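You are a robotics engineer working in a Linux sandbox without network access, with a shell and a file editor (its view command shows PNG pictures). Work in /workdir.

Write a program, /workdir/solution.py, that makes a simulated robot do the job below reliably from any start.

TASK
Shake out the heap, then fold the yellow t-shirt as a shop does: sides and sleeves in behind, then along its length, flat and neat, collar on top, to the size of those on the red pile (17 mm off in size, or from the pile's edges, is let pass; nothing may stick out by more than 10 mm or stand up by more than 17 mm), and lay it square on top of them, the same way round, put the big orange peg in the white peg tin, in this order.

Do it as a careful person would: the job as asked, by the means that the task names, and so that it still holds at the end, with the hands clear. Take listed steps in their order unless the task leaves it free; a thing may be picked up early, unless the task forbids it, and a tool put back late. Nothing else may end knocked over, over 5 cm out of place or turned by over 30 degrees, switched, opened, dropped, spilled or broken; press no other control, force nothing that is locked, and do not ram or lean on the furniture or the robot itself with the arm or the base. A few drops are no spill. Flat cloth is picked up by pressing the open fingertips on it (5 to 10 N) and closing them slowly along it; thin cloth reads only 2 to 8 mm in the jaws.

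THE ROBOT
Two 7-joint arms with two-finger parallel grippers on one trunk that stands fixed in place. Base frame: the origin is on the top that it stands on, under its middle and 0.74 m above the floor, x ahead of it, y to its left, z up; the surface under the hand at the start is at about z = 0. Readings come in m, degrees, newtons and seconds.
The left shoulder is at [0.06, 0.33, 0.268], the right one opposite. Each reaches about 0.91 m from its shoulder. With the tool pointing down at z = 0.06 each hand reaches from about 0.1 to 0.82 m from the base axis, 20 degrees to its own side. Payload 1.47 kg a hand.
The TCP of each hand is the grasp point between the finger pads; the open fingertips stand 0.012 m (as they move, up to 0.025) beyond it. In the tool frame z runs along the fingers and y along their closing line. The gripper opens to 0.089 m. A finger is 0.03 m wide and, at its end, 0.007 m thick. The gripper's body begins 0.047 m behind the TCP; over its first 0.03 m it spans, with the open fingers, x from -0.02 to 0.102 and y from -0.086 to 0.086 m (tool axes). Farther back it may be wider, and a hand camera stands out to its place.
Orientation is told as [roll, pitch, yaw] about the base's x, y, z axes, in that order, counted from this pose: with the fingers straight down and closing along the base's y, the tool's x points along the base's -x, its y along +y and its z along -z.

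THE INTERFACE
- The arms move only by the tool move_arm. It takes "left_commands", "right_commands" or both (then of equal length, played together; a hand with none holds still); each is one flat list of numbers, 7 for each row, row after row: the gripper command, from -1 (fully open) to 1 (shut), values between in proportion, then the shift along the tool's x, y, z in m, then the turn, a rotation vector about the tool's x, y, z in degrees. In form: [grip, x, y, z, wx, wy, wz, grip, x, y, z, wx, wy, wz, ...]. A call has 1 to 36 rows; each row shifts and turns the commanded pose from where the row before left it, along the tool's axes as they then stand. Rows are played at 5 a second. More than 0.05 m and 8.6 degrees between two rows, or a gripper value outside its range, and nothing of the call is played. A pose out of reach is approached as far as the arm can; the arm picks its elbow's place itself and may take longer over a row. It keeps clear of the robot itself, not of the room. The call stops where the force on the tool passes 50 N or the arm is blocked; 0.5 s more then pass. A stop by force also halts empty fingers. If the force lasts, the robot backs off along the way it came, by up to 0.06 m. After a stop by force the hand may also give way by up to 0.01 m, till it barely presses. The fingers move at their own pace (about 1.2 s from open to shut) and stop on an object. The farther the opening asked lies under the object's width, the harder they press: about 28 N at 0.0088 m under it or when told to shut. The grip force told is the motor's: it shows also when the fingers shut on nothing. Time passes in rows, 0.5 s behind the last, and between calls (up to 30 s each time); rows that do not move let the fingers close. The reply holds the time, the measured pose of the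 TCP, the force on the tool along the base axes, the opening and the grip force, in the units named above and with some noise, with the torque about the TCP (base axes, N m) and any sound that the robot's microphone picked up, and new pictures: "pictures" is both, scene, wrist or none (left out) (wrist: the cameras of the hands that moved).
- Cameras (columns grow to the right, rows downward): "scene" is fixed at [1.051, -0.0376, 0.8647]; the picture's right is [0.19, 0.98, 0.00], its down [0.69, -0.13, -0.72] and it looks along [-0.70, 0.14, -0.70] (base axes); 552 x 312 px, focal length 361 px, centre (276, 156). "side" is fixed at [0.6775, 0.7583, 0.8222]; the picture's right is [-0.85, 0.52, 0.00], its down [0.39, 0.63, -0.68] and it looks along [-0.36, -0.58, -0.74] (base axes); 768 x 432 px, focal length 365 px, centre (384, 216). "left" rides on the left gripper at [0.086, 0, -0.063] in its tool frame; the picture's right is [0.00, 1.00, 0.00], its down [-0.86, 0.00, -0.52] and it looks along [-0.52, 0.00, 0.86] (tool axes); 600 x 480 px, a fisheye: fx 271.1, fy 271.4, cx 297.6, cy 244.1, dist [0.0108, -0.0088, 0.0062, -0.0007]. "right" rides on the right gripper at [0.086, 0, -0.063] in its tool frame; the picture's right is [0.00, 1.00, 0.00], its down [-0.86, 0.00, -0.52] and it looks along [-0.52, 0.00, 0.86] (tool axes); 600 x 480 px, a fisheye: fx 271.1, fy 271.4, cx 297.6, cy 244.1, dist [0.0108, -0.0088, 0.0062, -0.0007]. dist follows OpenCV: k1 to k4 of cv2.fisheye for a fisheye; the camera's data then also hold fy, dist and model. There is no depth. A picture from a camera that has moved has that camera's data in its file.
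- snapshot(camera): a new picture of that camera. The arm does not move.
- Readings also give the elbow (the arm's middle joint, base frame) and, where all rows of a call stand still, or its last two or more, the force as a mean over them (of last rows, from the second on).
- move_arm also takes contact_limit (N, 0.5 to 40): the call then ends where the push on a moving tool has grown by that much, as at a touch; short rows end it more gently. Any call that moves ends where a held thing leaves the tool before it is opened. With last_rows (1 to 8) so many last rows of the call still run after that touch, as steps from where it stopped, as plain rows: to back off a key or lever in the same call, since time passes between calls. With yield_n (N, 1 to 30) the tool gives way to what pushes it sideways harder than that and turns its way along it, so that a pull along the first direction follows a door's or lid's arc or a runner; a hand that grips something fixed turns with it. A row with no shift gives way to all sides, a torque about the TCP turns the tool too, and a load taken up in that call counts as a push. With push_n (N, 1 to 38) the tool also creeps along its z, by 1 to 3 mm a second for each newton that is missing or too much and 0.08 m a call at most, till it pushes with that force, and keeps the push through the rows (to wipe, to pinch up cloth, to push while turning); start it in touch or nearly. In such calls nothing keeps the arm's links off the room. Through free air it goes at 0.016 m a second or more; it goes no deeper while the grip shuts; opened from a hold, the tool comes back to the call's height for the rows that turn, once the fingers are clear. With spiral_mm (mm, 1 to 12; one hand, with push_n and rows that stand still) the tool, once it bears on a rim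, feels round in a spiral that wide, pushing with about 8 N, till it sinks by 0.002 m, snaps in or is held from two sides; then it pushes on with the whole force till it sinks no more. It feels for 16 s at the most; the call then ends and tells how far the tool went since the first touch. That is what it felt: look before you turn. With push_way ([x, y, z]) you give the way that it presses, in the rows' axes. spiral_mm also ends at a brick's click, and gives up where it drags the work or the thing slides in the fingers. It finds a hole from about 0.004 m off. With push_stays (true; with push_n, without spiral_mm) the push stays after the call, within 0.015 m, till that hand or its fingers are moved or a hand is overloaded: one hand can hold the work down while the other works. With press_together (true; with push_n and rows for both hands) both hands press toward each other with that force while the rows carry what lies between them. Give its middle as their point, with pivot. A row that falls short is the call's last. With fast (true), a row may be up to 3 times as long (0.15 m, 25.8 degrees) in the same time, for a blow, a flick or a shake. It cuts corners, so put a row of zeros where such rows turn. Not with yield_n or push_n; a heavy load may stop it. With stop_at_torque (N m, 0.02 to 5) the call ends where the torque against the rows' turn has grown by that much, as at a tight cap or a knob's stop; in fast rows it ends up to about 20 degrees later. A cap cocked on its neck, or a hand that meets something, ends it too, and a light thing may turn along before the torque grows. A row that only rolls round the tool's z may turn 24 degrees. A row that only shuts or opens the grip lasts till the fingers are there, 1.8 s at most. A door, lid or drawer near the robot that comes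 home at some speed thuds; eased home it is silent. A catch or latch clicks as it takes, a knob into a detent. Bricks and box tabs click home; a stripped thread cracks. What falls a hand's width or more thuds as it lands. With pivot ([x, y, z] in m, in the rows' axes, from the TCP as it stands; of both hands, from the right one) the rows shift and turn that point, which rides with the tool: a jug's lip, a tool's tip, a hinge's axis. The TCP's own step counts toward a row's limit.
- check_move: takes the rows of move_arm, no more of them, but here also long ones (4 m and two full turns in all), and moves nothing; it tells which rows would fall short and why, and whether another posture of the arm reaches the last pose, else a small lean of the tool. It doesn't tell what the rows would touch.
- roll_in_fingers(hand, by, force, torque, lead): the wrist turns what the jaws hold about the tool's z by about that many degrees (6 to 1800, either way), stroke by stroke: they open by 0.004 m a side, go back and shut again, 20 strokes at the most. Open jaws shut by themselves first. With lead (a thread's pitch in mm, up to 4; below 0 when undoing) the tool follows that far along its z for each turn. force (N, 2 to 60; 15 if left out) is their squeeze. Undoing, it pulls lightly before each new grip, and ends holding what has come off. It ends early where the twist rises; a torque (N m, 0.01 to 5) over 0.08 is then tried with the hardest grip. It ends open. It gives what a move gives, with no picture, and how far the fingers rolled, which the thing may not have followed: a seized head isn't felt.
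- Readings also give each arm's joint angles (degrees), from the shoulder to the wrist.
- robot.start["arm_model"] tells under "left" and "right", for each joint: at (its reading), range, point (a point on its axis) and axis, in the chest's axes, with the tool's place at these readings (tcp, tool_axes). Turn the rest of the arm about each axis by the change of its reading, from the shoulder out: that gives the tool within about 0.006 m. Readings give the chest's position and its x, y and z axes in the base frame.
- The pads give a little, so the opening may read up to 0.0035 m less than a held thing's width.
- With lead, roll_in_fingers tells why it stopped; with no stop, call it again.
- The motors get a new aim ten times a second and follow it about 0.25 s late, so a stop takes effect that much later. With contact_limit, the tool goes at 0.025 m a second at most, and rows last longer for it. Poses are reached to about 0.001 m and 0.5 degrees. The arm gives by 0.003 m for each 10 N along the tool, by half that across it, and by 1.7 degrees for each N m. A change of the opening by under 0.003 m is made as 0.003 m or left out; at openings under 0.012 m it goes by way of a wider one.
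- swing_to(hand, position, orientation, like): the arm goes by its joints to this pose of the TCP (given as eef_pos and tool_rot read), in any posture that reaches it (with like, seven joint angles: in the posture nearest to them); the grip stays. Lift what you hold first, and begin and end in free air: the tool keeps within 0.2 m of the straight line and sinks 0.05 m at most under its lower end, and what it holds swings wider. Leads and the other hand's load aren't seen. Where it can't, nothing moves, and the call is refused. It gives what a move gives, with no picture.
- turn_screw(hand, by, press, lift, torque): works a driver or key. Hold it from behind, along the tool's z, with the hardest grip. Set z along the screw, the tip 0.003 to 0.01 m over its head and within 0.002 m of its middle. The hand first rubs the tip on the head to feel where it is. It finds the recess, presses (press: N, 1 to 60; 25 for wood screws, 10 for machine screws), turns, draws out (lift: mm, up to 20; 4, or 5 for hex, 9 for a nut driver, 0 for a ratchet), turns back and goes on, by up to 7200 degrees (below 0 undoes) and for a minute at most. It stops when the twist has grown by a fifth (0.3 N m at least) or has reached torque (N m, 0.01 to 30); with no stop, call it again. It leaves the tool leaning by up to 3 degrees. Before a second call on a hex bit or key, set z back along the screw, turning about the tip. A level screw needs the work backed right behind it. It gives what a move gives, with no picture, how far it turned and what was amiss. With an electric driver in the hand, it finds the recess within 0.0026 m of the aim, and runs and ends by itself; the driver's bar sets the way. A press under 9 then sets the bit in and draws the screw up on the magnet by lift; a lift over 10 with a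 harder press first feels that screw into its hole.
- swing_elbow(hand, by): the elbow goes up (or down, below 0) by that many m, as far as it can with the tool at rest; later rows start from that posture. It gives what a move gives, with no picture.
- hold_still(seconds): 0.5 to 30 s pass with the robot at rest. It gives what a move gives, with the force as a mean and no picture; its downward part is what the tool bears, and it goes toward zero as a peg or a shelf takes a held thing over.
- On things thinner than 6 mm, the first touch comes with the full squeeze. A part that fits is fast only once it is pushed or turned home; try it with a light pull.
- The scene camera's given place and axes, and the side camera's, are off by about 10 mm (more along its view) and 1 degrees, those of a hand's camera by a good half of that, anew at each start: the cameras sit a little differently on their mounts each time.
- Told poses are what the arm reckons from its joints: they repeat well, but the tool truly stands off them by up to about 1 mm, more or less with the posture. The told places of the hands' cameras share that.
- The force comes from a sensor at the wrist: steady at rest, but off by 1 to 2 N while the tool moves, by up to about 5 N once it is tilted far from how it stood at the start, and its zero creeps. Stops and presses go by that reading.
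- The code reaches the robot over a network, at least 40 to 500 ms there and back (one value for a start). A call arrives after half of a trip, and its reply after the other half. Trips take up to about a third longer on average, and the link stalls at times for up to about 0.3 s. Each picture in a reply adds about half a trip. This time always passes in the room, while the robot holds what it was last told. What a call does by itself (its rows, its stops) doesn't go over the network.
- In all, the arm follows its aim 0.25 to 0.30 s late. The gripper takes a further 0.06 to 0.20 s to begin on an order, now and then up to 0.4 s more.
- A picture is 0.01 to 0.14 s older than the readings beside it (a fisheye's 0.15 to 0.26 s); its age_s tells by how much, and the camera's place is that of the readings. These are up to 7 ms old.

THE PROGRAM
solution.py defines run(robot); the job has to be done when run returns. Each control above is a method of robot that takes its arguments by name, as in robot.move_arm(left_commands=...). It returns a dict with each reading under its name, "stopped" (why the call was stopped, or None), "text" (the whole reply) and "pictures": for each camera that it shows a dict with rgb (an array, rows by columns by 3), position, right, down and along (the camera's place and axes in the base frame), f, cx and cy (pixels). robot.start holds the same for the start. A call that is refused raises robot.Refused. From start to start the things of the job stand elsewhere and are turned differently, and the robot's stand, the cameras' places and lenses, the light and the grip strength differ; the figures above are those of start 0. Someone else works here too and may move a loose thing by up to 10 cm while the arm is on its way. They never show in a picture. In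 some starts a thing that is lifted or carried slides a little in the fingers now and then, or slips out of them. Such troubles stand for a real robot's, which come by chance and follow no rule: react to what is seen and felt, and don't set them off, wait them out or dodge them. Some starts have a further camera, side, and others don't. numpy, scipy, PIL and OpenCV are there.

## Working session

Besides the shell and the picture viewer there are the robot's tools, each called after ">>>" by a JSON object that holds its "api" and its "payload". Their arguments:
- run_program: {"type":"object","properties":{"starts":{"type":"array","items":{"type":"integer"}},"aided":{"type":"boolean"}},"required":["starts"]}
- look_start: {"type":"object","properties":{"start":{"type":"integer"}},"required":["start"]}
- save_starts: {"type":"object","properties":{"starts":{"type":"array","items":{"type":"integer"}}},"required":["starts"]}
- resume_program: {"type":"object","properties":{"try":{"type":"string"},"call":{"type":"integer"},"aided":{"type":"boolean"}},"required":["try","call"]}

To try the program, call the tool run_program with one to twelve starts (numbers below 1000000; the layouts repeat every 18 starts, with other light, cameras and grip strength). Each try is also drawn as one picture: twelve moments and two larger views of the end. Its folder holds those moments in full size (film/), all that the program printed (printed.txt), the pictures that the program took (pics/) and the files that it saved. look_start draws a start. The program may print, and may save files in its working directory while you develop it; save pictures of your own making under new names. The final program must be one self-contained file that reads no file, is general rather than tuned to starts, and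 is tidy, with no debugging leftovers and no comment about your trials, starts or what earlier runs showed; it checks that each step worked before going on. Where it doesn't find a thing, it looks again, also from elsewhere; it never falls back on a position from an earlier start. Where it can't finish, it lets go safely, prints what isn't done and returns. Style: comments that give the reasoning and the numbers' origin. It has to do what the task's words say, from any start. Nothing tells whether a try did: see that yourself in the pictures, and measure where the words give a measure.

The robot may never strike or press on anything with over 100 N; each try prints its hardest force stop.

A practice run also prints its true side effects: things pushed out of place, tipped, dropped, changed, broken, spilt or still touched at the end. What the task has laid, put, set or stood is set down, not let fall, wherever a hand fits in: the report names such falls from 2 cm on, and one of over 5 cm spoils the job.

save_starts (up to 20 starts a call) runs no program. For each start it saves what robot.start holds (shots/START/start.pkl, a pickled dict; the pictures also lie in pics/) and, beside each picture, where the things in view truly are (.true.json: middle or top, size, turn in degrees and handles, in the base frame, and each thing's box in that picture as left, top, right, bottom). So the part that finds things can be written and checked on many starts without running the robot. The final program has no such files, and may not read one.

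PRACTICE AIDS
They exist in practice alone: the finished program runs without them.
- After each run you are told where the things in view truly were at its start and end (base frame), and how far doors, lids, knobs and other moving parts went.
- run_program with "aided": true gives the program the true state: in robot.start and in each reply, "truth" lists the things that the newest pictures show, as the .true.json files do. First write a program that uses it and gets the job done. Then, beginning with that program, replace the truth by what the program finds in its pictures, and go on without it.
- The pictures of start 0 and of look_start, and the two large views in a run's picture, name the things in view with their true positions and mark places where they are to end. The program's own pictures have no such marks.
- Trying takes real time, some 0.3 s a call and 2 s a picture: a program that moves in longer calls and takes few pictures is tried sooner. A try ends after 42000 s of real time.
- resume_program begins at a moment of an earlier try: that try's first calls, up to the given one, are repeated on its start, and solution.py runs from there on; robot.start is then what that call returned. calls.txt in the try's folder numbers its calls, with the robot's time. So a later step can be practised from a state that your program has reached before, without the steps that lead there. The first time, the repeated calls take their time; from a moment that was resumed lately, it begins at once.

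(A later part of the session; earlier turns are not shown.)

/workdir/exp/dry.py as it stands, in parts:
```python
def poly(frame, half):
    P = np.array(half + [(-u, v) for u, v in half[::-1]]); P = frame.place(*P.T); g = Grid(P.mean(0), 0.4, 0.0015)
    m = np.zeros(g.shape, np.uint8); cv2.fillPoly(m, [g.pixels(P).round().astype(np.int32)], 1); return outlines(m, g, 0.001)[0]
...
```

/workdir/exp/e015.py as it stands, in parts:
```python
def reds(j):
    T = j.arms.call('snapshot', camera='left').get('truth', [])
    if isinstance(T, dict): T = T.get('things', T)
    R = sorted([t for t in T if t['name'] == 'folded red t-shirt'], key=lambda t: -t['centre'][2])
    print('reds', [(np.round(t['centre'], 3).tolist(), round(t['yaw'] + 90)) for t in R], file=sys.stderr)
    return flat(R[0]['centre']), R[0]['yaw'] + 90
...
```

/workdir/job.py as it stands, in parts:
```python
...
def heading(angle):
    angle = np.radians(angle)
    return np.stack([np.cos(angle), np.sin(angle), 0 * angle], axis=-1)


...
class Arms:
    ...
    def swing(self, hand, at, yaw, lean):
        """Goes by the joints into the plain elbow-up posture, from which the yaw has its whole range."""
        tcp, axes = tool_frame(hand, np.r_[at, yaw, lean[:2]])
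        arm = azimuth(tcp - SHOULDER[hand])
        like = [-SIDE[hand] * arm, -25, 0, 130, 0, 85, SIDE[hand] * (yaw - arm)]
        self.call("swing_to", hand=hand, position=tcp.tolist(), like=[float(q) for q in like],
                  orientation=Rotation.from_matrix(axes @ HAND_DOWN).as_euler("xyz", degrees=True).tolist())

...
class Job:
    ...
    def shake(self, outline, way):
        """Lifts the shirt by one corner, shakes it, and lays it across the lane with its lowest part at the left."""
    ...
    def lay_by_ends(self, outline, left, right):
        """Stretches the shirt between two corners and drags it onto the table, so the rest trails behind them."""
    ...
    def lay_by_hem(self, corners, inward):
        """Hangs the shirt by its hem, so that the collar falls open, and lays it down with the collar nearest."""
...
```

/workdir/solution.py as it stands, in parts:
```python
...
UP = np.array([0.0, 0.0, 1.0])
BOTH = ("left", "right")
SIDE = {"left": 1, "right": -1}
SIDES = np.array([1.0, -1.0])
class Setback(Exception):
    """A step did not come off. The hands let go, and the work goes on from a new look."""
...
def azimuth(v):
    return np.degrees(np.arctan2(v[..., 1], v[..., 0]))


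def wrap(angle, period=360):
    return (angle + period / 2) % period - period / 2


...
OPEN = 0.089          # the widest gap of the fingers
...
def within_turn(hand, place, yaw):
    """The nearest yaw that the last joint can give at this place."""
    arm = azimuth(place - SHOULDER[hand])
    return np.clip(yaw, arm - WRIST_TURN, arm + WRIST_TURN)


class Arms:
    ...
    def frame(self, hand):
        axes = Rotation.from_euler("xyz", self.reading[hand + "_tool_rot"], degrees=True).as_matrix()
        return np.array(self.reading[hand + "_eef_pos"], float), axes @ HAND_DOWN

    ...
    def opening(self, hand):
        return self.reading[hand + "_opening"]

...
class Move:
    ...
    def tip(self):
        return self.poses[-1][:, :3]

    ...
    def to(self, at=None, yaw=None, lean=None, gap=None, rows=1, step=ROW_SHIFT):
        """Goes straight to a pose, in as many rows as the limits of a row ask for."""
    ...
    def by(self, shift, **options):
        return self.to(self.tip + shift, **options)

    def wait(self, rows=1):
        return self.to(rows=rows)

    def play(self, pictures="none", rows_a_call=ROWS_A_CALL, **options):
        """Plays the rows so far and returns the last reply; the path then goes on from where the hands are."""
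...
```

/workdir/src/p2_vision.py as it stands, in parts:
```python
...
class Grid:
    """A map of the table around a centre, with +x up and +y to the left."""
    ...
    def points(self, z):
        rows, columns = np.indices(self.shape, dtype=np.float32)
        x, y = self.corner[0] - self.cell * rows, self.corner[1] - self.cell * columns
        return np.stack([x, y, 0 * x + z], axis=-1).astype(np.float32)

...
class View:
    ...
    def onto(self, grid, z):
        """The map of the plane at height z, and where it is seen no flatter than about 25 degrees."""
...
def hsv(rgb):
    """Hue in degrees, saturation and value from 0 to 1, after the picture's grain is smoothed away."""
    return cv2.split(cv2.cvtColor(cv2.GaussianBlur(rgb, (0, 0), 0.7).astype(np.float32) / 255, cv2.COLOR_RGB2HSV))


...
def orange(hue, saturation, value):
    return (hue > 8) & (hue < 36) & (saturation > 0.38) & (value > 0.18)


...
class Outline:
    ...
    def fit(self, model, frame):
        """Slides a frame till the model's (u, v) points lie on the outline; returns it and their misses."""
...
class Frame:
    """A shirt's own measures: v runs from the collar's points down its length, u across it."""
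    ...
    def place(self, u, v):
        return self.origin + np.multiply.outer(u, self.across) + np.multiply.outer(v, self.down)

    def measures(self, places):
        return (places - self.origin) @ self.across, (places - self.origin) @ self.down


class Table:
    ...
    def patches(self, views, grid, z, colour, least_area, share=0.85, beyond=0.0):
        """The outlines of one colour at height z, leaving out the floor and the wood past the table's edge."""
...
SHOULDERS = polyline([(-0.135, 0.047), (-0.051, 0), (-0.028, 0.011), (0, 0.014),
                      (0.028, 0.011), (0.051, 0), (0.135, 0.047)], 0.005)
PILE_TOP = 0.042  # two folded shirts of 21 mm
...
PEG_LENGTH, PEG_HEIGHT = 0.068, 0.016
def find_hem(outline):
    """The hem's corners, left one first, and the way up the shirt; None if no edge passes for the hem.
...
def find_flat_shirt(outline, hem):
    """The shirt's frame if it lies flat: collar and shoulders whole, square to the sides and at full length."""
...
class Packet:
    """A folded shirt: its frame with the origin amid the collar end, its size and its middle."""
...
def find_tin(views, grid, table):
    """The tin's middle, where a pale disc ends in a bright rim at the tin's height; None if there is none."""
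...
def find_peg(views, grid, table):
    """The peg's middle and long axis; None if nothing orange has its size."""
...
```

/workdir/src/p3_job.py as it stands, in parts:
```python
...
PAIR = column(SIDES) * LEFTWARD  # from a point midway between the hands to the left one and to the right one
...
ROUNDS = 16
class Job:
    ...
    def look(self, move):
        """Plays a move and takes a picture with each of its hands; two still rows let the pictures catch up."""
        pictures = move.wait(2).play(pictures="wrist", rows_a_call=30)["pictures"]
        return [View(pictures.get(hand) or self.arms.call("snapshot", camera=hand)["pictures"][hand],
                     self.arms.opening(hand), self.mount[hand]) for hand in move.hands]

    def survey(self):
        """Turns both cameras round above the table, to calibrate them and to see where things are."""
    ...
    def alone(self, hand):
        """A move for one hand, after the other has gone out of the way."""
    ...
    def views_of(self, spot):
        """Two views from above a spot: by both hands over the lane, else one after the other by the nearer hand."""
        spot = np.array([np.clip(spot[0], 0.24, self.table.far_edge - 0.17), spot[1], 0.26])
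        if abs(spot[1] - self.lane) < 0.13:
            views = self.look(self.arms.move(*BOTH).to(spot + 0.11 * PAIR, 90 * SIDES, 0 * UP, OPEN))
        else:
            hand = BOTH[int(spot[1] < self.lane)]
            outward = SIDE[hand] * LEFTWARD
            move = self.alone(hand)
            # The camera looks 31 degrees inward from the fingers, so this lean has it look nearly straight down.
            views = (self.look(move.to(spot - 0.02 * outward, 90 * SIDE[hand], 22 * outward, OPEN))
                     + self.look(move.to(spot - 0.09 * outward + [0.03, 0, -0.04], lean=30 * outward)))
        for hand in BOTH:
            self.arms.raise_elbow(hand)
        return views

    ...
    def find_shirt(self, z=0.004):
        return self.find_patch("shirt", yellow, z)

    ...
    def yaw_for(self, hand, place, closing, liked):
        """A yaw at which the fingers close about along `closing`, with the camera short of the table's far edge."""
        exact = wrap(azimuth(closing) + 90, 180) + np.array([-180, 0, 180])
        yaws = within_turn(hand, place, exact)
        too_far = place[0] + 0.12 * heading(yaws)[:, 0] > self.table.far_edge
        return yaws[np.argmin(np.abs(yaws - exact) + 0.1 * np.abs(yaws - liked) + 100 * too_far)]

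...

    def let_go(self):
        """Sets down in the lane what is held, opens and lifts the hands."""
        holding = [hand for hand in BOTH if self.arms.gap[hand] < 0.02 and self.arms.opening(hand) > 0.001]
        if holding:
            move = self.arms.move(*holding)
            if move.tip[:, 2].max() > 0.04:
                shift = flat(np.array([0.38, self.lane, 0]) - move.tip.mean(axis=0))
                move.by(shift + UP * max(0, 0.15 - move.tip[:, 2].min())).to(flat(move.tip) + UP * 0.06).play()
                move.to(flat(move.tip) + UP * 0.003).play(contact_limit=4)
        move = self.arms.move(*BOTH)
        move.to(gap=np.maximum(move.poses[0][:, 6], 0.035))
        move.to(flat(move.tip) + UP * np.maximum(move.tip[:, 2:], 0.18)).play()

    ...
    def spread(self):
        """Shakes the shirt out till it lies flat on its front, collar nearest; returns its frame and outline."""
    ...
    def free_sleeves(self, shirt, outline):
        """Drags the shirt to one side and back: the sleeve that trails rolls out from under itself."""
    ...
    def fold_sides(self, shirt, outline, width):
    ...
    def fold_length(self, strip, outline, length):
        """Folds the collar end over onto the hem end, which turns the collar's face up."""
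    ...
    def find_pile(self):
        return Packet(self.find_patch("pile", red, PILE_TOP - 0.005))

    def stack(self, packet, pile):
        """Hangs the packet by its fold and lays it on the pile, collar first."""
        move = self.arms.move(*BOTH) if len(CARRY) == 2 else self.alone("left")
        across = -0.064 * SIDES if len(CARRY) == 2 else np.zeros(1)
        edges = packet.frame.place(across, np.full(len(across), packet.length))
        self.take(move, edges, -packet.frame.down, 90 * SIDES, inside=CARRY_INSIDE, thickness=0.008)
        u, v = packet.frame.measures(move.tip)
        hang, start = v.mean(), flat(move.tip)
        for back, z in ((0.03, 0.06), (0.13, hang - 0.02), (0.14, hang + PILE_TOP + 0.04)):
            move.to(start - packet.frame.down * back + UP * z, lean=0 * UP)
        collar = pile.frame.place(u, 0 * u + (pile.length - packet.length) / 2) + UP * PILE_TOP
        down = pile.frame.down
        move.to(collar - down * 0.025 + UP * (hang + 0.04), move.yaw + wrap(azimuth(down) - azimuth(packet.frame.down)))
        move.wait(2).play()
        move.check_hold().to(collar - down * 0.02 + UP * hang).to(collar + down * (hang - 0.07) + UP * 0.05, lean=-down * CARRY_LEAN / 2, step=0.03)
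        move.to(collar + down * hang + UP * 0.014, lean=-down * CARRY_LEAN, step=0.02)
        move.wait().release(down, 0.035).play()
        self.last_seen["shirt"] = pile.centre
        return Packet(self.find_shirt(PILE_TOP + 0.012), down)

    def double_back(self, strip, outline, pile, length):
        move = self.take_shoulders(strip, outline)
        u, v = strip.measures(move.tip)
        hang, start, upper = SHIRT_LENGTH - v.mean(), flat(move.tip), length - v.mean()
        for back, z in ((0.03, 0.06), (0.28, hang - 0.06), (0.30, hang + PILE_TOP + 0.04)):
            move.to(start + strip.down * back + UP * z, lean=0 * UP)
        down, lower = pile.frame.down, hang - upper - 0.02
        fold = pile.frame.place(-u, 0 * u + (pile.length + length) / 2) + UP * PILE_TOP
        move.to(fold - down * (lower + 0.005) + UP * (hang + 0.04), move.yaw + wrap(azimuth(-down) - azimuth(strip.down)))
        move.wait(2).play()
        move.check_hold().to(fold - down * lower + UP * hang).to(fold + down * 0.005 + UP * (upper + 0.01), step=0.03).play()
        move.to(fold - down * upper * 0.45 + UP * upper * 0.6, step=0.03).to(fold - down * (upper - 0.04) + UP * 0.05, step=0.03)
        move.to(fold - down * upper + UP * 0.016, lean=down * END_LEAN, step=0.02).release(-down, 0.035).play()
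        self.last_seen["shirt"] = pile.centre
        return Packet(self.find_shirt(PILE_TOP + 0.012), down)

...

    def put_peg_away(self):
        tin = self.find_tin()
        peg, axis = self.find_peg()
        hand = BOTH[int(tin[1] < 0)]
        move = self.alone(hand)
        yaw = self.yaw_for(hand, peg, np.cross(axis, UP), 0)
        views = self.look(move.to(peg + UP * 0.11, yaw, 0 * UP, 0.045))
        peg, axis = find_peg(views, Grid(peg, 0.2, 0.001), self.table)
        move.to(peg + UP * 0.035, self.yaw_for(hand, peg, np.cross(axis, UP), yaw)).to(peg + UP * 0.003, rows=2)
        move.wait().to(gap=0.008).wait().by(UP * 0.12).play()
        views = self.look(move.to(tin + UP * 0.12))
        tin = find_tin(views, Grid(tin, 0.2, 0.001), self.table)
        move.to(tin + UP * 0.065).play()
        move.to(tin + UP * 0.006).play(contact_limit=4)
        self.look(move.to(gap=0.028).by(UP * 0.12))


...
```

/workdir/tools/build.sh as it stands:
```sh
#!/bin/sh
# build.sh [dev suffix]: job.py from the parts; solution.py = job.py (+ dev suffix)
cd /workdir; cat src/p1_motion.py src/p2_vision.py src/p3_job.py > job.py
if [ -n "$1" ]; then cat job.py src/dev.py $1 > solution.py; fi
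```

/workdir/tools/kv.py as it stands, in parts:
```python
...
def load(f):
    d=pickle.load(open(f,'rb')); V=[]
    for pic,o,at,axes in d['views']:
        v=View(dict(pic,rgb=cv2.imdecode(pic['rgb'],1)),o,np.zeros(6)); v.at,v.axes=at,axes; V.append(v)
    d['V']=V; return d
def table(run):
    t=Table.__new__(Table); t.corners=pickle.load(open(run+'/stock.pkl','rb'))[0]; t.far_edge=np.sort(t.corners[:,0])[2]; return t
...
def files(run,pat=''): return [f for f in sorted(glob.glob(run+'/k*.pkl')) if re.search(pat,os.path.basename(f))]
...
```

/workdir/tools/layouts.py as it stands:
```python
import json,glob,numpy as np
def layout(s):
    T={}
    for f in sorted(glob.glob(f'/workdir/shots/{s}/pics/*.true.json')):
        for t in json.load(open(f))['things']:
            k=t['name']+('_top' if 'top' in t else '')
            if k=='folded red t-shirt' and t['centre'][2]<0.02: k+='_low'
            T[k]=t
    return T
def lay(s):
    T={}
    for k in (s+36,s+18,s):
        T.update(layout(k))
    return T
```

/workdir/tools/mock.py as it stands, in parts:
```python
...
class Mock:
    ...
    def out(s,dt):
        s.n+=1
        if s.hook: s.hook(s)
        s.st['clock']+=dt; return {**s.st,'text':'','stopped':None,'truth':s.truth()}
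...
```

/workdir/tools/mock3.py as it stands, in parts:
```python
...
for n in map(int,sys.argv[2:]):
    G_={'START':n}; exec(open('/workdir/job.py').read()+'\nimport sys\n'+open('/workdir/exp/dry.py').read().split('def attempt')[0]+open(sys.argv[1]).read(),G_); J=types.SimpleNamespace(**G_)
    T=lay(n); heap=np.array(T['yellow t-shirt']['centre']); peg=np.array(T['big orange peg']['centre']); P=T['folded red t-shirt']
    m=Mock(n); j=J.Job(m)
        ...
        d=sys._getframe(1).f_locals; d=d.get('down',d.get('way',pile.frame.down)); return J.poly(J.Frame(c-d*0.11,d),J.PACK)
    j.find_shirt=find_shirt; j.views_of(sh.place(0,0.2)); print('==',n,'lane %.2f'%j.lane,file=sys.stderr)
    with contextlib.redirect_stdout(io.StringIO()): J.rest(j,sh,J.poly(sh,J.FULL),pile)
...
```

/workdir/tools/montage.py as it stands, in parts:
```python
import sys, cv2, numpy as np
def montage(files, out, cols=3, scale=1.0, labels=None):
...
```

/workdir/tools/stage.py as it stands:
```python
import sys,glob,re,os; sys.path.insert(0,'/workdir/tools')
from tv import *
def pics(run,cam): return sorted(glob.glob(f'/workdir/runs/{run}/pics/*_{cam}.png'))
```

View /workdir/view/a.png

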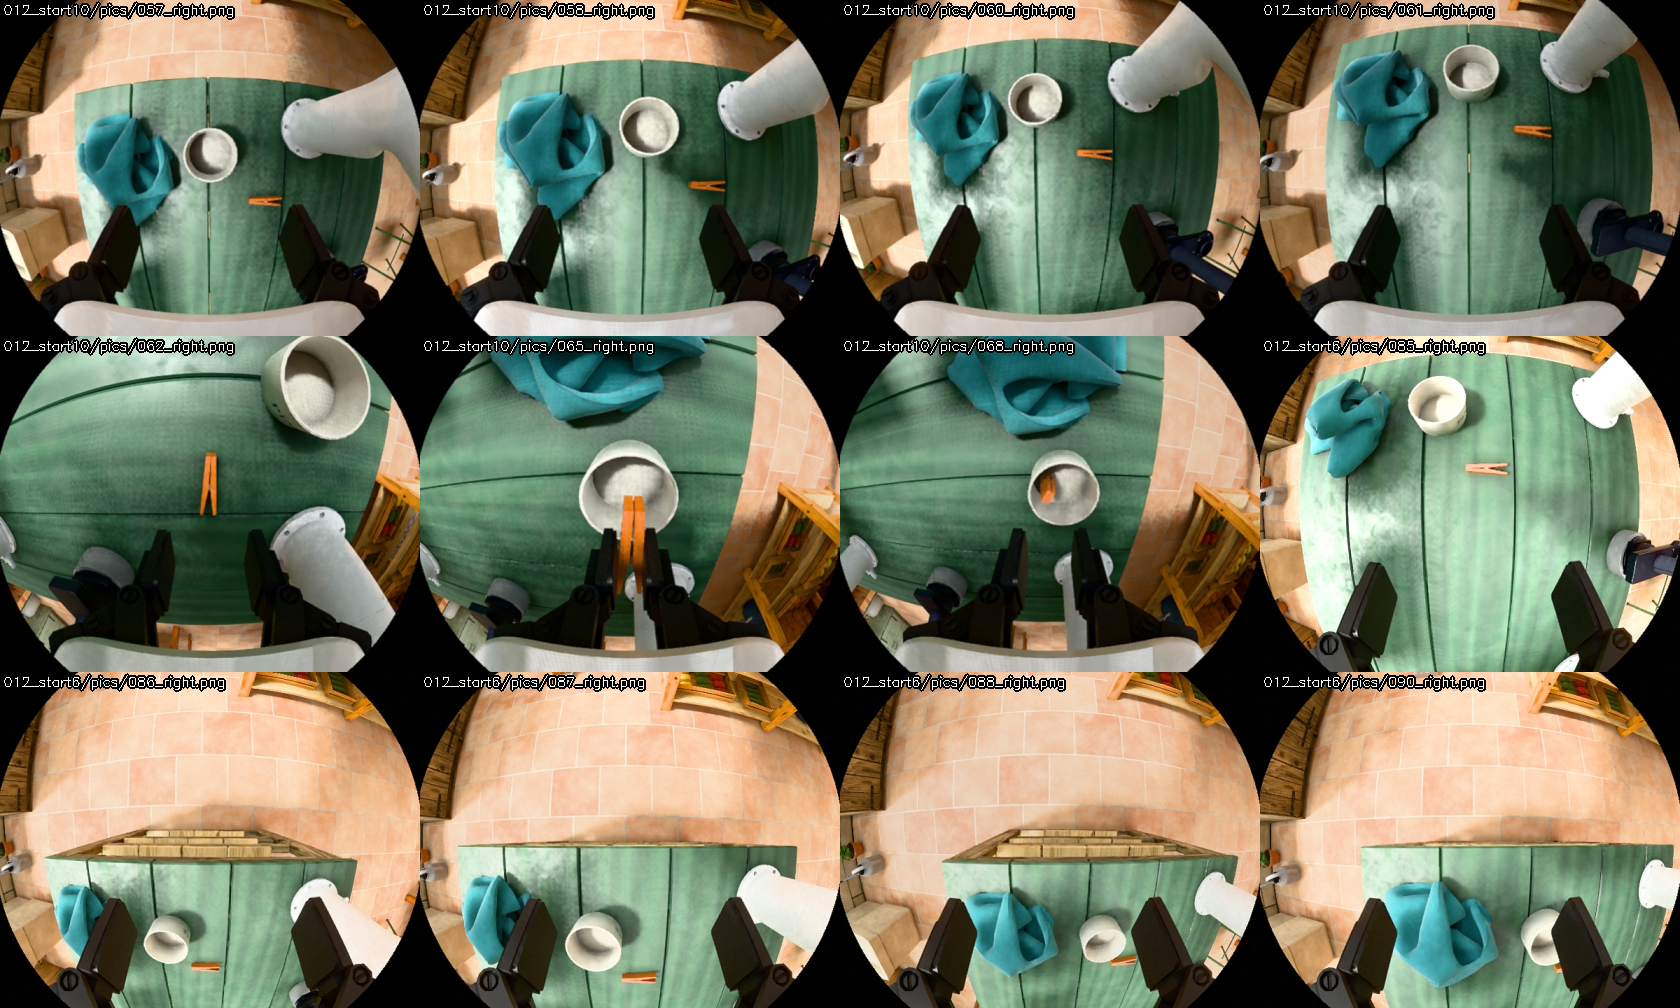

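```bash
cd /workdir && python3 - <<'E'
import sys; sys.path.insert(0,'tools')
from kv import *
r='runs/012_start6'
T=table(r)
for f in files(r,'peg')[:3]:
    d=load(f); g=Grid([0.312,-0.164],0.06,0.001)
    for v in d['V']:
        rgb,seen=v.onto(g,0.012); h,s,val=hsv(rgb)
        c=np.s_[45:75,54:66]
        print(f[-16:],seen[c].mean().round(2),[np.percentile(x[c],[10,50,90]).round(2) for x in (h,s,val)], rgb[c].reshape(-1,3).mean(0).round())
E
cat tools/data.py | head -40; cat tools/mock.py
```

```text
k03_find_peg.pkl 1.0 [array([18.38, 21.16, 23.86]), array([0.29, 0.35, 0.49]), array([0.62, 0.97, 0.99])] [230. 176. 147.]
k03_find_peg.pkl 1.0 [array([19.04, 20.34, 25.65]), array([0.4 , 0.47, 0.59]), array([0.67, 0.93, 0.97])] [222. 154. 116.]
k04_find_peg.pkl 0.0 [array([0., 0., 0.]), array([0., 0., 0.]), array([0., 0., 0.])] [0. 0. 0.]
k04_find_peg.pkl 0.0 [array([0., 0., 0.]), array([0., 0., 0.]), array([0., 0., 0.])] [0. 0. 0.]
k05_find_peg.pkl 0.0 [array([0., 0., 0.]), array([0., 0., 0.]), array([0., 0., 0.])] [0. 0. 0.]
k05_find_peg.pkl 0.0 [array([0., 0., 0.]), array([0., 0., 0.]), array([0., 0., 0.])] [0. 0. 0.]
import sys,time,pickle; sys.path.insert(0,'/workdir/tools'); sys.path.insert(0,'/workdir')
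from stage import *; from vis import *; from layouts import lay
np.set_printoptions(precision=3,suppress=True,linewidth=200)
S11=[0,18,36,4,22,40,1,19,3,21,8,26]
def mount(run,h):
    f=f'/workdir/runs/{run}/mount_{h}.npy'
    if not os.path.exists(f):
        np.save(f,calibrate([View(loadcam(p)) for p in pics(run,h)[1:6]],[0.38,0.22 if h=='left' else -0.22]))
    return np.load(f)
def view(run,h,k,o=0.089): return View(loadcam(pics(run,h)[k]),o,mount(run,h))
def marks(im,g,step=0.1):
    im=np.ascontiguousarray(im)
    for x in np.arange(-1,1.5,step):
        for y in np.arange(-1.5,1.5,step):
            c=g.cr([x,y]).round().astype(int)
            if 0<=c[0]<im.shape[1] and 0<=c[1]<im.shape[0]:
                cv2.circle(im,tuple(map(int,c)),1,(255,0,255),-1)
                if c[0]*g.res<step: cv2.putText(im,f'{x:.1f}',(0,int(c[1])+4),0,0.35,(255,255,255),1)
                if c[1]*g.res<step: cv2.putText(im,f'{y:.1f}',(int(c[0])-10,im.shape[0]-3),0,0.35,(255,255,255),1)
    return im
"""kinematic mock: checks row limits and rough reach"""
import sys,pickle,json,os,numpy as np
sys.path.insert(0,'/workdir'); sys.path.insert(0,'/workdir/tools')
from base import *; from layouts import lay
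class Mock:
    class Refused(Exception): pass
    def __init__(s,n,hook=None):
        s.start=pickle.load(open(f'/workdir/shots/{n%18}/start.pkl','rb')); s.T=lay(n%18); s.hook=hook
        s.T.setdefault('teal swim shorts',{'name':'teal swim shorts','centre':[0.595,-0.5,0]})
        s.st={k:v for k,v in s.start.items() if k!='arm_model'}; s.start['truth']=s.truth(); s.n=0; s.j={}
        s.kin={h:Kin(s.start['arm_model'][h],np.array(s.start['chest position'])) for h in HANDS}
        s.q={h:np.radians(s.start[h+'_joint angles']) for h in HANDS}
    def truth(s): return [t for k,t in s.T.items() if not k.endswith('_low')]
    def out(s,dt):
        s.n+=1
        if s.hook: s.hook(s)
        s.st['clock']+=dt; return {**s.st,'text':'','stopped':None,'truth':s.truth()}
    def swing_to(s,hand,position,orientation,like):
        s.st[hand+'_eef_pos']=position; s.st[hand+'_tool_rot']=orientation; s.q[hand]=np.radians(like); s.j[hand]=like[6]; assert abs(like[6]-wrist_turn(hand,position,rpy(*orientation)))<30,(like,wrist_turn(hand,position,rpy(*orientation))); return s.out(5)
    def move_arm(s,left_commands=None,right_commands=None,fast=False,**k):
        for h,c in (('left',left_commands),('right',right_commands)):
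            if c is None: continue
            c=np.array(c).reshape(-1,7); assert 1<=len(c)<=36
            p=np.array(s.st[h+'_eef_pos'],float); R=rpy(*s.st[h+'_tool_rot']); worst=0
            for r in c:
                m=3 if fast else 1
                assert np.linalg.norm(r[1:4])<=0.05*m+1e-9 and np.linalg.norm(r[4:])<=8.6*m+1e-9 and abs(r[0])<=1,r
                p=p+R@r[1:4]; R=R@Rot.from_rotvec(r[4:],degrees=True).as_matrix()
                e=stretch(h,p,R); j=wrist_turn(h,p,R); s.j[h]+=(j-s.j[h]+180)%360-180
                bad=max(e-0.643,0.105-e,(abs(s.j[h])-170)/1000)
                if bad>worst: worst=bad; wp=p,round(e,3),round(s.j[h])
            if worst: print('MOCK call',s.n+1,h,*wp,file=sys.stderr)
            s.st[h+'_eef_pos']=p.round(4).tolist(); s.st[h+'_tool_rot']=to_rpy(R).round(2).tolist(); s.st[h+'_joint angles']=np.degrees(s.q[h]).tolist()
        return s.out(len(left_commands or right_commands)/7*0.2+1)
```

```bash
cd /workdir && python3 - <<'E'
import re
p='src/p2_vision.py'; s=open(p).read()
s=s.replace("""    return (hue > 8) & (hue < 36) & (saturation > 0.38) & (value > 0.18)""",
"""    return (hue > 8) & (hue < 33) & (saturation > np.interp(value, [0.7, 0.95], [0.38, 0.22])) & (value > 0.18)""")
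open(p,'w').write(s)
p='src/p3_job.py'; s=open(p).read()
s=s.replace("""        if abs(spot[1] - self.lane) < 0.13:
            views = self.look(self.arms.move(*BOTH).to(spot + 0.11 * PAIR, 90 * SIDES, 0 * UP, OPEN))""",
"""        if abs(spot[1] - self.lane) < 0.13 and not self.holding():
            views = self.look(self.arms.move(*BOTH).to(spot + 0.11 * PAIR, 90 * SIDES, 0 * UP, OPEN))""")
s=s.replace("""            hand = BOTH[int(spot[1] < self.lane)]
            outward""","""            hand = (self.holding() or [BOTH[int(spot[1] < self.lane)]])[0]
            gap = None if self.holding() else OPEN
            outward""")
s=s.replace("90 * SIDE[hand], 22 * outward, OPEN))","90 * SIDE[hand], 22 * outward, gap))")
s=s.replace("""        holding = [hand for hand in BOTH if self.arms.gap[hand] < 0.02 and self.arms.opening(hand) > 0.001]
        if holding:
            move = self.arms.move(*holding)""","""        if self.holding():
            move = self.arms.move(*self.holding())""")
s=s.replace("""    def let_go(self):""","""    def holding(self):
        return [hand for hand in BOTH if self.arms.opening(hand) - 0.001 > self.arms.gap[hand]]

    def let_go(self):""")
s=s.replace("""        move.to(collar - down * 0.025 + UP * (hang + 0.04), move.yaw + wrap(azimuth(down) - azimuth(packet.frame.down)))
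""","""        yaws = move.yaw + wrap(azimuth(down) - azimuth(packet.frame.down))
        yaws = [within_turn(*one) for one in zip(move.hands, collar + down * hang, yaws)]
        move.to(collar - down * 0.025 + UP * (hang + 0.04), yaws)
""")
s=s.replace("""        move.to(fold - down * (lower + 0.005) + UP * (hang + 0.04), move.yaw + wrap(azimuth(-down) - azimuth(strip.down)))
""","""        yaws = move.yaw + wrap(azimuth(-down) - azimuth(strip.down))
        yaws = [within_turn(*one) for one in zip(move.hands, fold, yaws)]
        move.to(fold - down * (lower + 0.005) + UP * (hang + 0.04), yaws)
""")
i=s.index("    def put_peg_away(self):")
s=s[:i]+'''    def take_peg(self):
        """Takes the peg across its middle, after a last look from close by."""
        peg, axis = self.find_peg()
        hand = BOTH[int(peg[1] < self.lane)]
        move = self.alone(hand)
        yaw = self.yaw_for(hand, peg, np.cross(axis, UP), 0)
        found = find_peg(self.look(move.to(peg + UP * 0.11, yaw, 0 * UP, 0.045)), Grid(peg, 0.2, 0.001), self.table)
        if found is None:
            raise Setback("the peg is no longer there")
        peg, axis = found
        yaw = self.yaw_for(hand, peg, np.cross(axis, UP), yaw)
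        move.to(peg + UP * 0.11, yaw).to(peg + UP * 0.035).play()
        if move.to(peg + UP * 0.003).play(contact_limit=4)["stopped"] and move.tip[0, 2] > 0.008:
            raise Setback("a finger came down on something")
        move.to(gap=0.008).wait().by(UP * 0.12).play()
        if not self.holding():
            raise Setback("the peg is not in the hand")

    def put_peg_away(self):
        self.take_peg()
        for _ in range(3):
            tin = self.find_tin()
            if not self.holding():
                raise Setback("the peg slipped out")
            # With the camera toward the empty lane, the gripper's body is clear of the things round the tin.
            move = self.arms.move(*self.holding())
            move.to(tin + UP * 0.15, -90 * np.sign(tin[1] - self.lane), 0 * UP).to(tin + UP * 0.075).play()
            move.to(tin + UP * 0.004).play(contact_limit=4)
            if move.tip[0, 2] < 0.02:
                break
            move.by(UP * 0.1).play()
        else:
            raise Setback("the peg does not go into the tin")
        move.to(gap=0.026).wait().by(UP * 0.15).play()
        views, grid = self.views_of(tin), Grid(tin, 0.15, 0.0015)
        tin = find_tin(views, grid, self.table)
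        if tin is None or not any(np.linalg.norm(patch.centre - tin) < 0.025 for patch in
                                  self.table.patches(views, grid, PEG_HEIGHT, orange, 0.0002, share=0.4)):
            raise Setback("the peg is not in the tin")


def run(robot):
    job = Job(robot)
    job.survey()
    job.put_peg_away()
'''
s=s.replace('''    def double_back(self''','''    def pat(self, packet, floor):
        move = self.alone("left")
        for v in (0.04, 0.11, 0.18):
            spot = packet.frame.place(0, v) + UP * floor
            move.to(spot + UP * 0.07, self.yaw_for("left", spot, packet.frame.down, 90), 0 * UP, 0.03).to(spot + UP * 0.035).play()
            move.to(spot + UP * 0.004).play(contact_limit=3)
            move.by(UP * 0.05)
        return Packet(self.find_shirt(floor + 0.012), packet.frame.down)

    def double_back(self''')
open(p,'w').write(s)
E
cat > exp/e017.py <<'E'
SCENE = {'fold_side', 'fold_length', 'stack', 'double_back', 'pat'}
L_, R_ = ('left',), BOTH
#     sleeves drag  hem   fold end  carry inside lean
V = {0: ('one', .08, .045, 30, 15, L_, .028, 0), 1: ('one', .10, .045, 30, 30, L_, .04, 0), 3: ('two', .08, .045, 30, 15, L_, .028, 30),
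     4: (None, 0, .045, 30, 15, L_, .028, 0), 7: ('one', .07, .045, 30, 30, L_, .02, 30), 17: (None, 0, .03, 30, 0, L_, .04, 30),
     2: ('one', .09, .03, 30, 15, L_, .028, 15), 13: ('two', .08, .045, 30, 30, L_, .028, 0),
     5: ('one', .08, .045, 30, 15, R_, .028, 0), 9: ('two', .10, .045, 15, 15, R_, .028, 30), 15: (None, 0, .045, 30, 15, R_, .035, 15),
     16: ('one', .08, .045, 30, 15, 'back', 0, 0)}
SLEEVES, SLEEVE_DRAG, HEM_PINCH, FOLD_LEAN, END_LEAN, CARRY, CARRY_INSIDE, CARRY_LEAN = V[START % 18]; ROUNDS = 7
def say(tag, p): print('%s %.3f x %.3f out %.3f' % (tag, p.width, p.length, p.sticks_out), file=sys.stderr)
def loose_flat(j, sh):
    o = j.find_shirt(); hem = find_hem(o); s = hem and find_flat_shirt(o, hem)
    if not s:
        print('not flat', file=sys.stderr); u, v = sh.measures(o.points); body = (v > 0.25) & (v < 0.36)
        mid = (np.median(u[body & (u > u.mean())]) + np.median(u[body & (u < u.mean())])) / 2
        s = o.fit(SHOULDERS, Frame(sh.place(mid, v.min()), sh.down))[0]
    return s, o
def rest(j, sh, o, pile):
    if SLEEVES:
        last = [sh]
        def ff():
            s, o = loose_flat(j, last[0]); last[0] = s; return s, o
        j.find_flat = ff; sh, o = j.free_sleeves(sh, o)
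    strip, o = j.fold_sides(sh, o, pile.width + 0.01)
    if CARRY == 'back': p = j.double_back(strip, o, pile, pile.length + 0.01)
    else:
        p = j.fold_length(strip, o, pile.length + 0.01); say('folded', p); p = j.stack(p, pile)
    say('stacked', p); print(np.round(pile.frame.measures(p.frame.origin), 3), file=sys.stderr)
    p = j.pat(p, PILE_TOP); say('patted', p)
def main(robot):
    j = Job(robot); j.survey(); pile = j.find_pile()
    try:
        sh, o = j.spread(); print('FLAT', sh.origin, azimuth(sh.down)); rest(j, sh, o, pile)
    except Setback as e:
        print('SETBACK', e, file=sys.stderr); traceback.print_exc(file=sys.stdout); j.let_go()
    j.put_peg_away(); print('peg ok', file=sys.stderr)
E
sh tools/build.sh exp/e017.py && python3 -c "import ast;ast.parse(open('solution.py').read())" && cat exp/dry.py
```

```text
def poly(frame, half):
    P = np.array(half + [(-u, v) for u, v in half[::-1]]); P = frame.place(*P.T); g = Grid(P.mean(0), 0.4, 0.0015)
    m = np.zeros(g.shape, np.uint8); cv2.fillPoly(m, [g.pixels(P).round().astype(np.int32)], 1); return outlines(m, g, 0.001)[0]
FULL = [(0, .014), (.051, 0), (.155, .058), (.24, .128), (.187, .203), (.158, .183), (.165, .385)]
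STRIP = [(0, .014), (.051, 0), (.093, .024), (.093, .385)]
PACK = [(0, .014), (.051, 0), (.093, .024), (.093, .225)]
Move.check_hold = lambda self: self
def attempt(name, f, *a):
    print('==', name)
    try: return f(*a)
    except Setback as s: print('FAIL', name, s); print('FAIL', name, str(s)[:80], file=sys.stderr); a_job[0].let_go()
a_job = []
def main(robot):
    global LENGTH_FOLD
    j = Job(robot); a_job[:] = [j]; j.survey(); pile = j.find_pile(); lane = j.lane
    look = lambda: j.arms.move(*BOTH).to(np.array([0.39, lane, 0.26]) + 0.13 * PAIR, 90 * SIDES, 12 * PAIR, OPEN).play()
    look(); attempt('hem', j.lay_by_hem, np.array([[0.26, lane + 0.163, 0], [0.26, lane - 0.163, 0]]), heading(0)); look()
    sh = Frame([min(0.585, j.table.far_edge - 0.015), lane, 0], heading(180))
    for side in (1, -1): attempt('side%d' % side, j.fold_side, sh, poly(sh, FULL), side, side * 0.093); look()
    LENGTH_FOLD = 'collar'; attempt('collar', j.fold_length, sh, poly(sh, STRIP), 0, 0.225); look()
    LENGTH_FOLD = 'hem'; attempt('length', j.fold_length, sh, poly(sh, STRIP), 0, 0.225); look()
    j.find_shirt = lambda z: poly(pile.frame, PACK)
    attempt('stack', j.stack, Packet(poly(sh, PACK), sh.down))
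    attempt('peg', j.put_peg_away)
```

```bash
cd /workdir && python3 - <<'E'
p='src/p3_job.py'; s=open(p).read()
s=s.replace("""        return [hand for hand in BOTH if self.arms.opening(hand) - 0.001 > self.arms.gap[hand]]""",
"""        gap = self.arms.gap
        return [hand for hand in BOTH if gap[hand] < 0.02 and self.arms.opening(hand) > 1.3 * gap[hand] + 0.001]""")
open(p,'w').write(s)
E
sh tools/build.sh exp/e017.py
cat > tools/mock4.py <<'E'
"""kinematic mock of the mirrored pipeline for an exp file"""
import sys,io,contextlib,types,traceback; sys.path.insert(0,'/workdir/tools'); sys.path.insert(0,'/workdir')
from mock import *
Mock.hold_still=lambda s,seconds:s.out(1); Mock.swing_elbow=lambda s,hand,by:s.out(2)
for n in map(int,sys.argv[2:]):
    G_={'START':n}; exec(open('/workdir/job.py').read()+'\nimport sys,traceback\n'+open('/workdir/exp/dry.py').read().split('def attempt')[0].replace('.385','.42')+open(sys.argv[1]).read(),G_); J=types.SimpleNamespace(**G_)
    T=lay(n%18); heap=np.array(T['yellow t-shirt']['centre']); peg=np.array(T['big orange peg']['centre']); P=T['folded red t-shirt']
    m=Mock(n); j=J.Job(m)
    for k,h in enumerate(J.BOTH): j.arms.swing(h,np.array([0.36,0.28*J.SIDES[k],0.275]),140*J.SIDES[k],10*J.heading(140*J.SIDES[k]))
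    j.table=types.SimpleNamespace(far_edge=round((heap[0]+0.12-0.03)/0.05)*0.05+0.03); j.lane=np.clip(0,peg[1]+0.265,P['centre'][1]-0.36)
    J.Job.look=lambda j,m:(m.wait(2).play(),[])[1]
    def find_pile(j):
        j.views_of(np.array(P['centre'])); d=-J.heading(P['yaw']+90); return J.Packet(J.poly(J.Frame(np.array(P['centre'])-d*0.11,d),J.PACK))
    J.Job.find_pile=find_pile; pile=j.find_pile()
    sh=J.Frame([min(0.625,j.table.far_edge-0.012)-0.42,j.lane,0],J.heading(0)); k=[0]
    def find_shirt(z=0):
        c=j.last_seen.get('shirt',np.array([0.4,j.lane,0])); j.views_of(c); who=sys._getframe(1).f_code.co_name
        if who in('loose_flat','find_flat'): return J.poly(J.Frame([sh.origin[0],c[1],0],sh.down),J.FULL)
        if who=='fold_sides': return J.poly(J.Frame([sh.origin[0],c[1],0],sh.down),J.STRIP)
        d=-sh.down if who=='fold_length' else pile.frame.down; return J.poly(J.Frame(c-d*0.11,d),J.PACK)
    j.find_shirt=find_shirt; j.views_of(sh.place(0,0.2)); print('==',n,'lane %.2f'%j.lane,file=sys.stderr)
    with contextlib.redirect_stdout(io.StringIO()):
        j.shake(J.poly(J.Frame(heap-[0.05,0,0],J.heading(0)),[(0,0),(.08,0),(.08,.1)]),J.heading(-72)); j.views_of(sh.place(0,0.2))
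        j.lay_by_ends(J.poly(J.Frame([0.4,j.lane-0.22,0],J.heading(90)),[(0,0),(.05,0),(.05,.44)]),105,-90); j.views_of(sh.place(0,0.2))
        j.lay_by_hem(np.array([[0.58,j.lane+.16,0],[0.58,j.lane-.16,0]]),J.heading(180)); j.views_of(sh.place(0,0.2))
        J.rest(j,sh,J.poly(sh,J.FULL),pile)
    print('   clock',round(m.st['clock']),'calls',m.n,file=sys.stderr)
E
python3 tools/mock4.py exp/e017.py 0 1 3 4 7 17 2 13 5 9 15 16 2>&1 | grep -v '^\[\|folded\|stacked\|patted'
```

```text
== 0 lane 0.00
Traceback (most recent call last):
  File "/workdir/tools/mock4.py", line 26, in <module>
    J.rest(j,sh,J.poly(sh,J.FULL),pile)
    ~~~~~~^^^^^^^^^^^^^^^^^^^^^^^^^^^^^
  File "<string>", line 1104, in rest
  File "<string>", line 937, in fold_sides
  File "<string>", line 925, in fold_side
ValueError: zero-size array to reduction operation maximum which has no identity
```

```bash
cd /workdir && python3 - <<'E'
p='tools/mock4.py'; s=open(p).read()
s=s.replace("""        if who=='fold_sides': return""","""        if who=='fold_sides' and not k[0]:
            k[0]=1; o=J.poly(J.Frame([sh.origin[0],c[1],0],sh.down),J.FULL); o.points[:,1]=np.minimum(o.points[:,1],c[1]+0.093); return o
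        if who=='fold_sides': return""")
open(p,'w').write(s)
E
python3 tools/mock4.py exp/e017.py 0 1 3 4 7 17 2 13 5 9 15 16 2>&1 | grep -v '^\[\|folded\|stacked\|patted'
```

```text
== 0 lane 0.00
   clock 228 calls 81
== 1 lane 0.01
   clock 228 calls 81
== 3 lane 0.05
   clock 204 calls 72
== 4 lane 0.00
   clock 168 calls 60
== 7 lane 0.03
   clock 225 calls 80
== 17 lane 0.13
MOCK call 47 left [0.596 0.114 0.044] 0.466 -172
   clock 198 calls 70
== 2 lane 0.04
   clock 226 calls 80
== 13 lane -0.14
MOCK call 44 right [ 0.581 -0.136  0.044] 0.448 -174
   clock 213 calls 74
== 5 lane 0.00
   clock 198 calls 71
== 9 lane 0.00
   clock 206 calls 73
== 15 lane 0.00
   clock 179 calls 65
== 16 lane -0.06
   clock 199 calls 72
```

```bash
cd /workdir && python3 - <<'E'
import sys; sys.path.insert(0,'tools')
import cv2,glob
from montage import montage
from layouts import lay
fs=[];lab=[]
for s in (0,2,8,10,12,13,17,16,11):
    f=glob.glob(f'shots/{s}/**/*side*.png',recursive=True) or glob.glob(f'shots/{s+18}/**/*side*.png',recursive=True) or glob.glob(f'shots/{s}/**/*scene*.png',recursive=True)
    fs.append(cv2.resize(cv2.imread(f[0]),(640,360))); lab.append(str(s)+' '+str(lay(s)['yellow t-shirt']['centre']))
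montage(fs,'view/a.png',3,0.9,lab)
E
```

```text
(no output)
```

View /workdir/view/a.png

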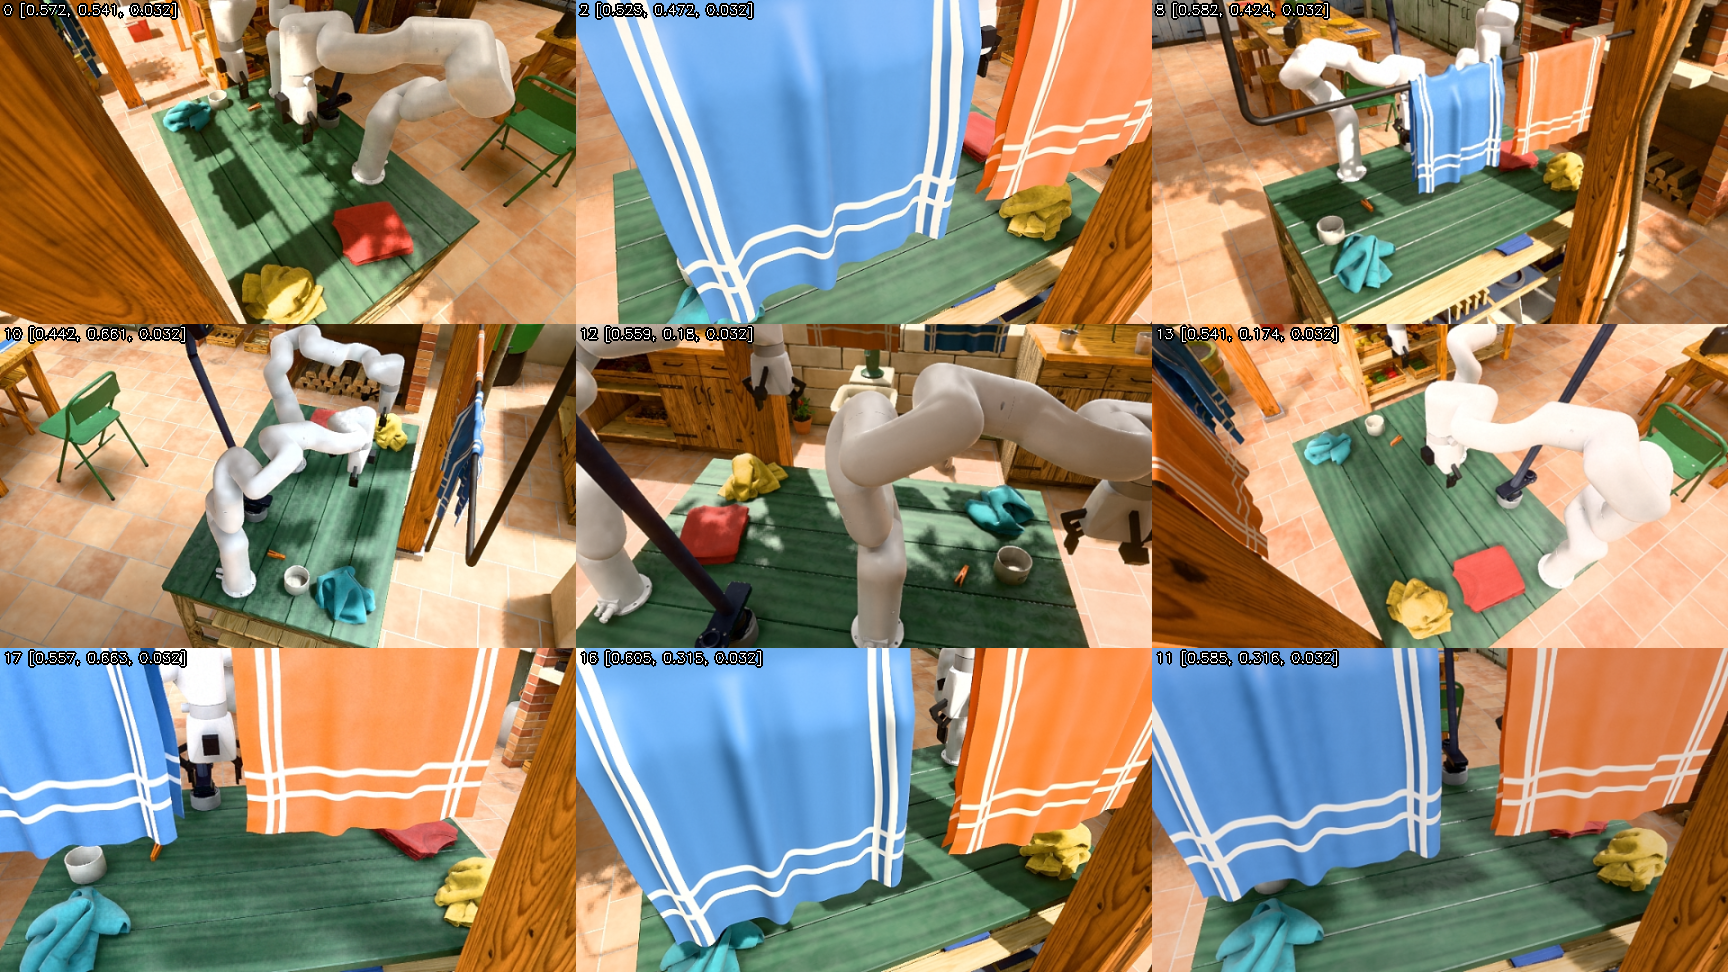

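```bash
cd /workdir && python3 - <<'E'
p='src/p3_job.py'; s=open(p).read()
s=s.replace("""        too_far = place[0] + 0.12 * heading(yaws)[:, 0] > self.table.far_edge
""","""        too_far = (place[0] + 0.12 * heading(yaws)[:, 0] > self.table.far_edge) & (abs(place[1] - self.lane) > 0.24)
""")
open(p,'w').write(s)
E
sh tools/build.sh exp/e017.py; python3 tools/mock4.py exp/e017.py 17 13 2>&1 | grep -v '^\[\|folded\|stacked\|patted'
```

```text
== 17 lane 0.13
   clock 177 calls 64
== 13 lane -0.14
   clock 193 calls 68
```

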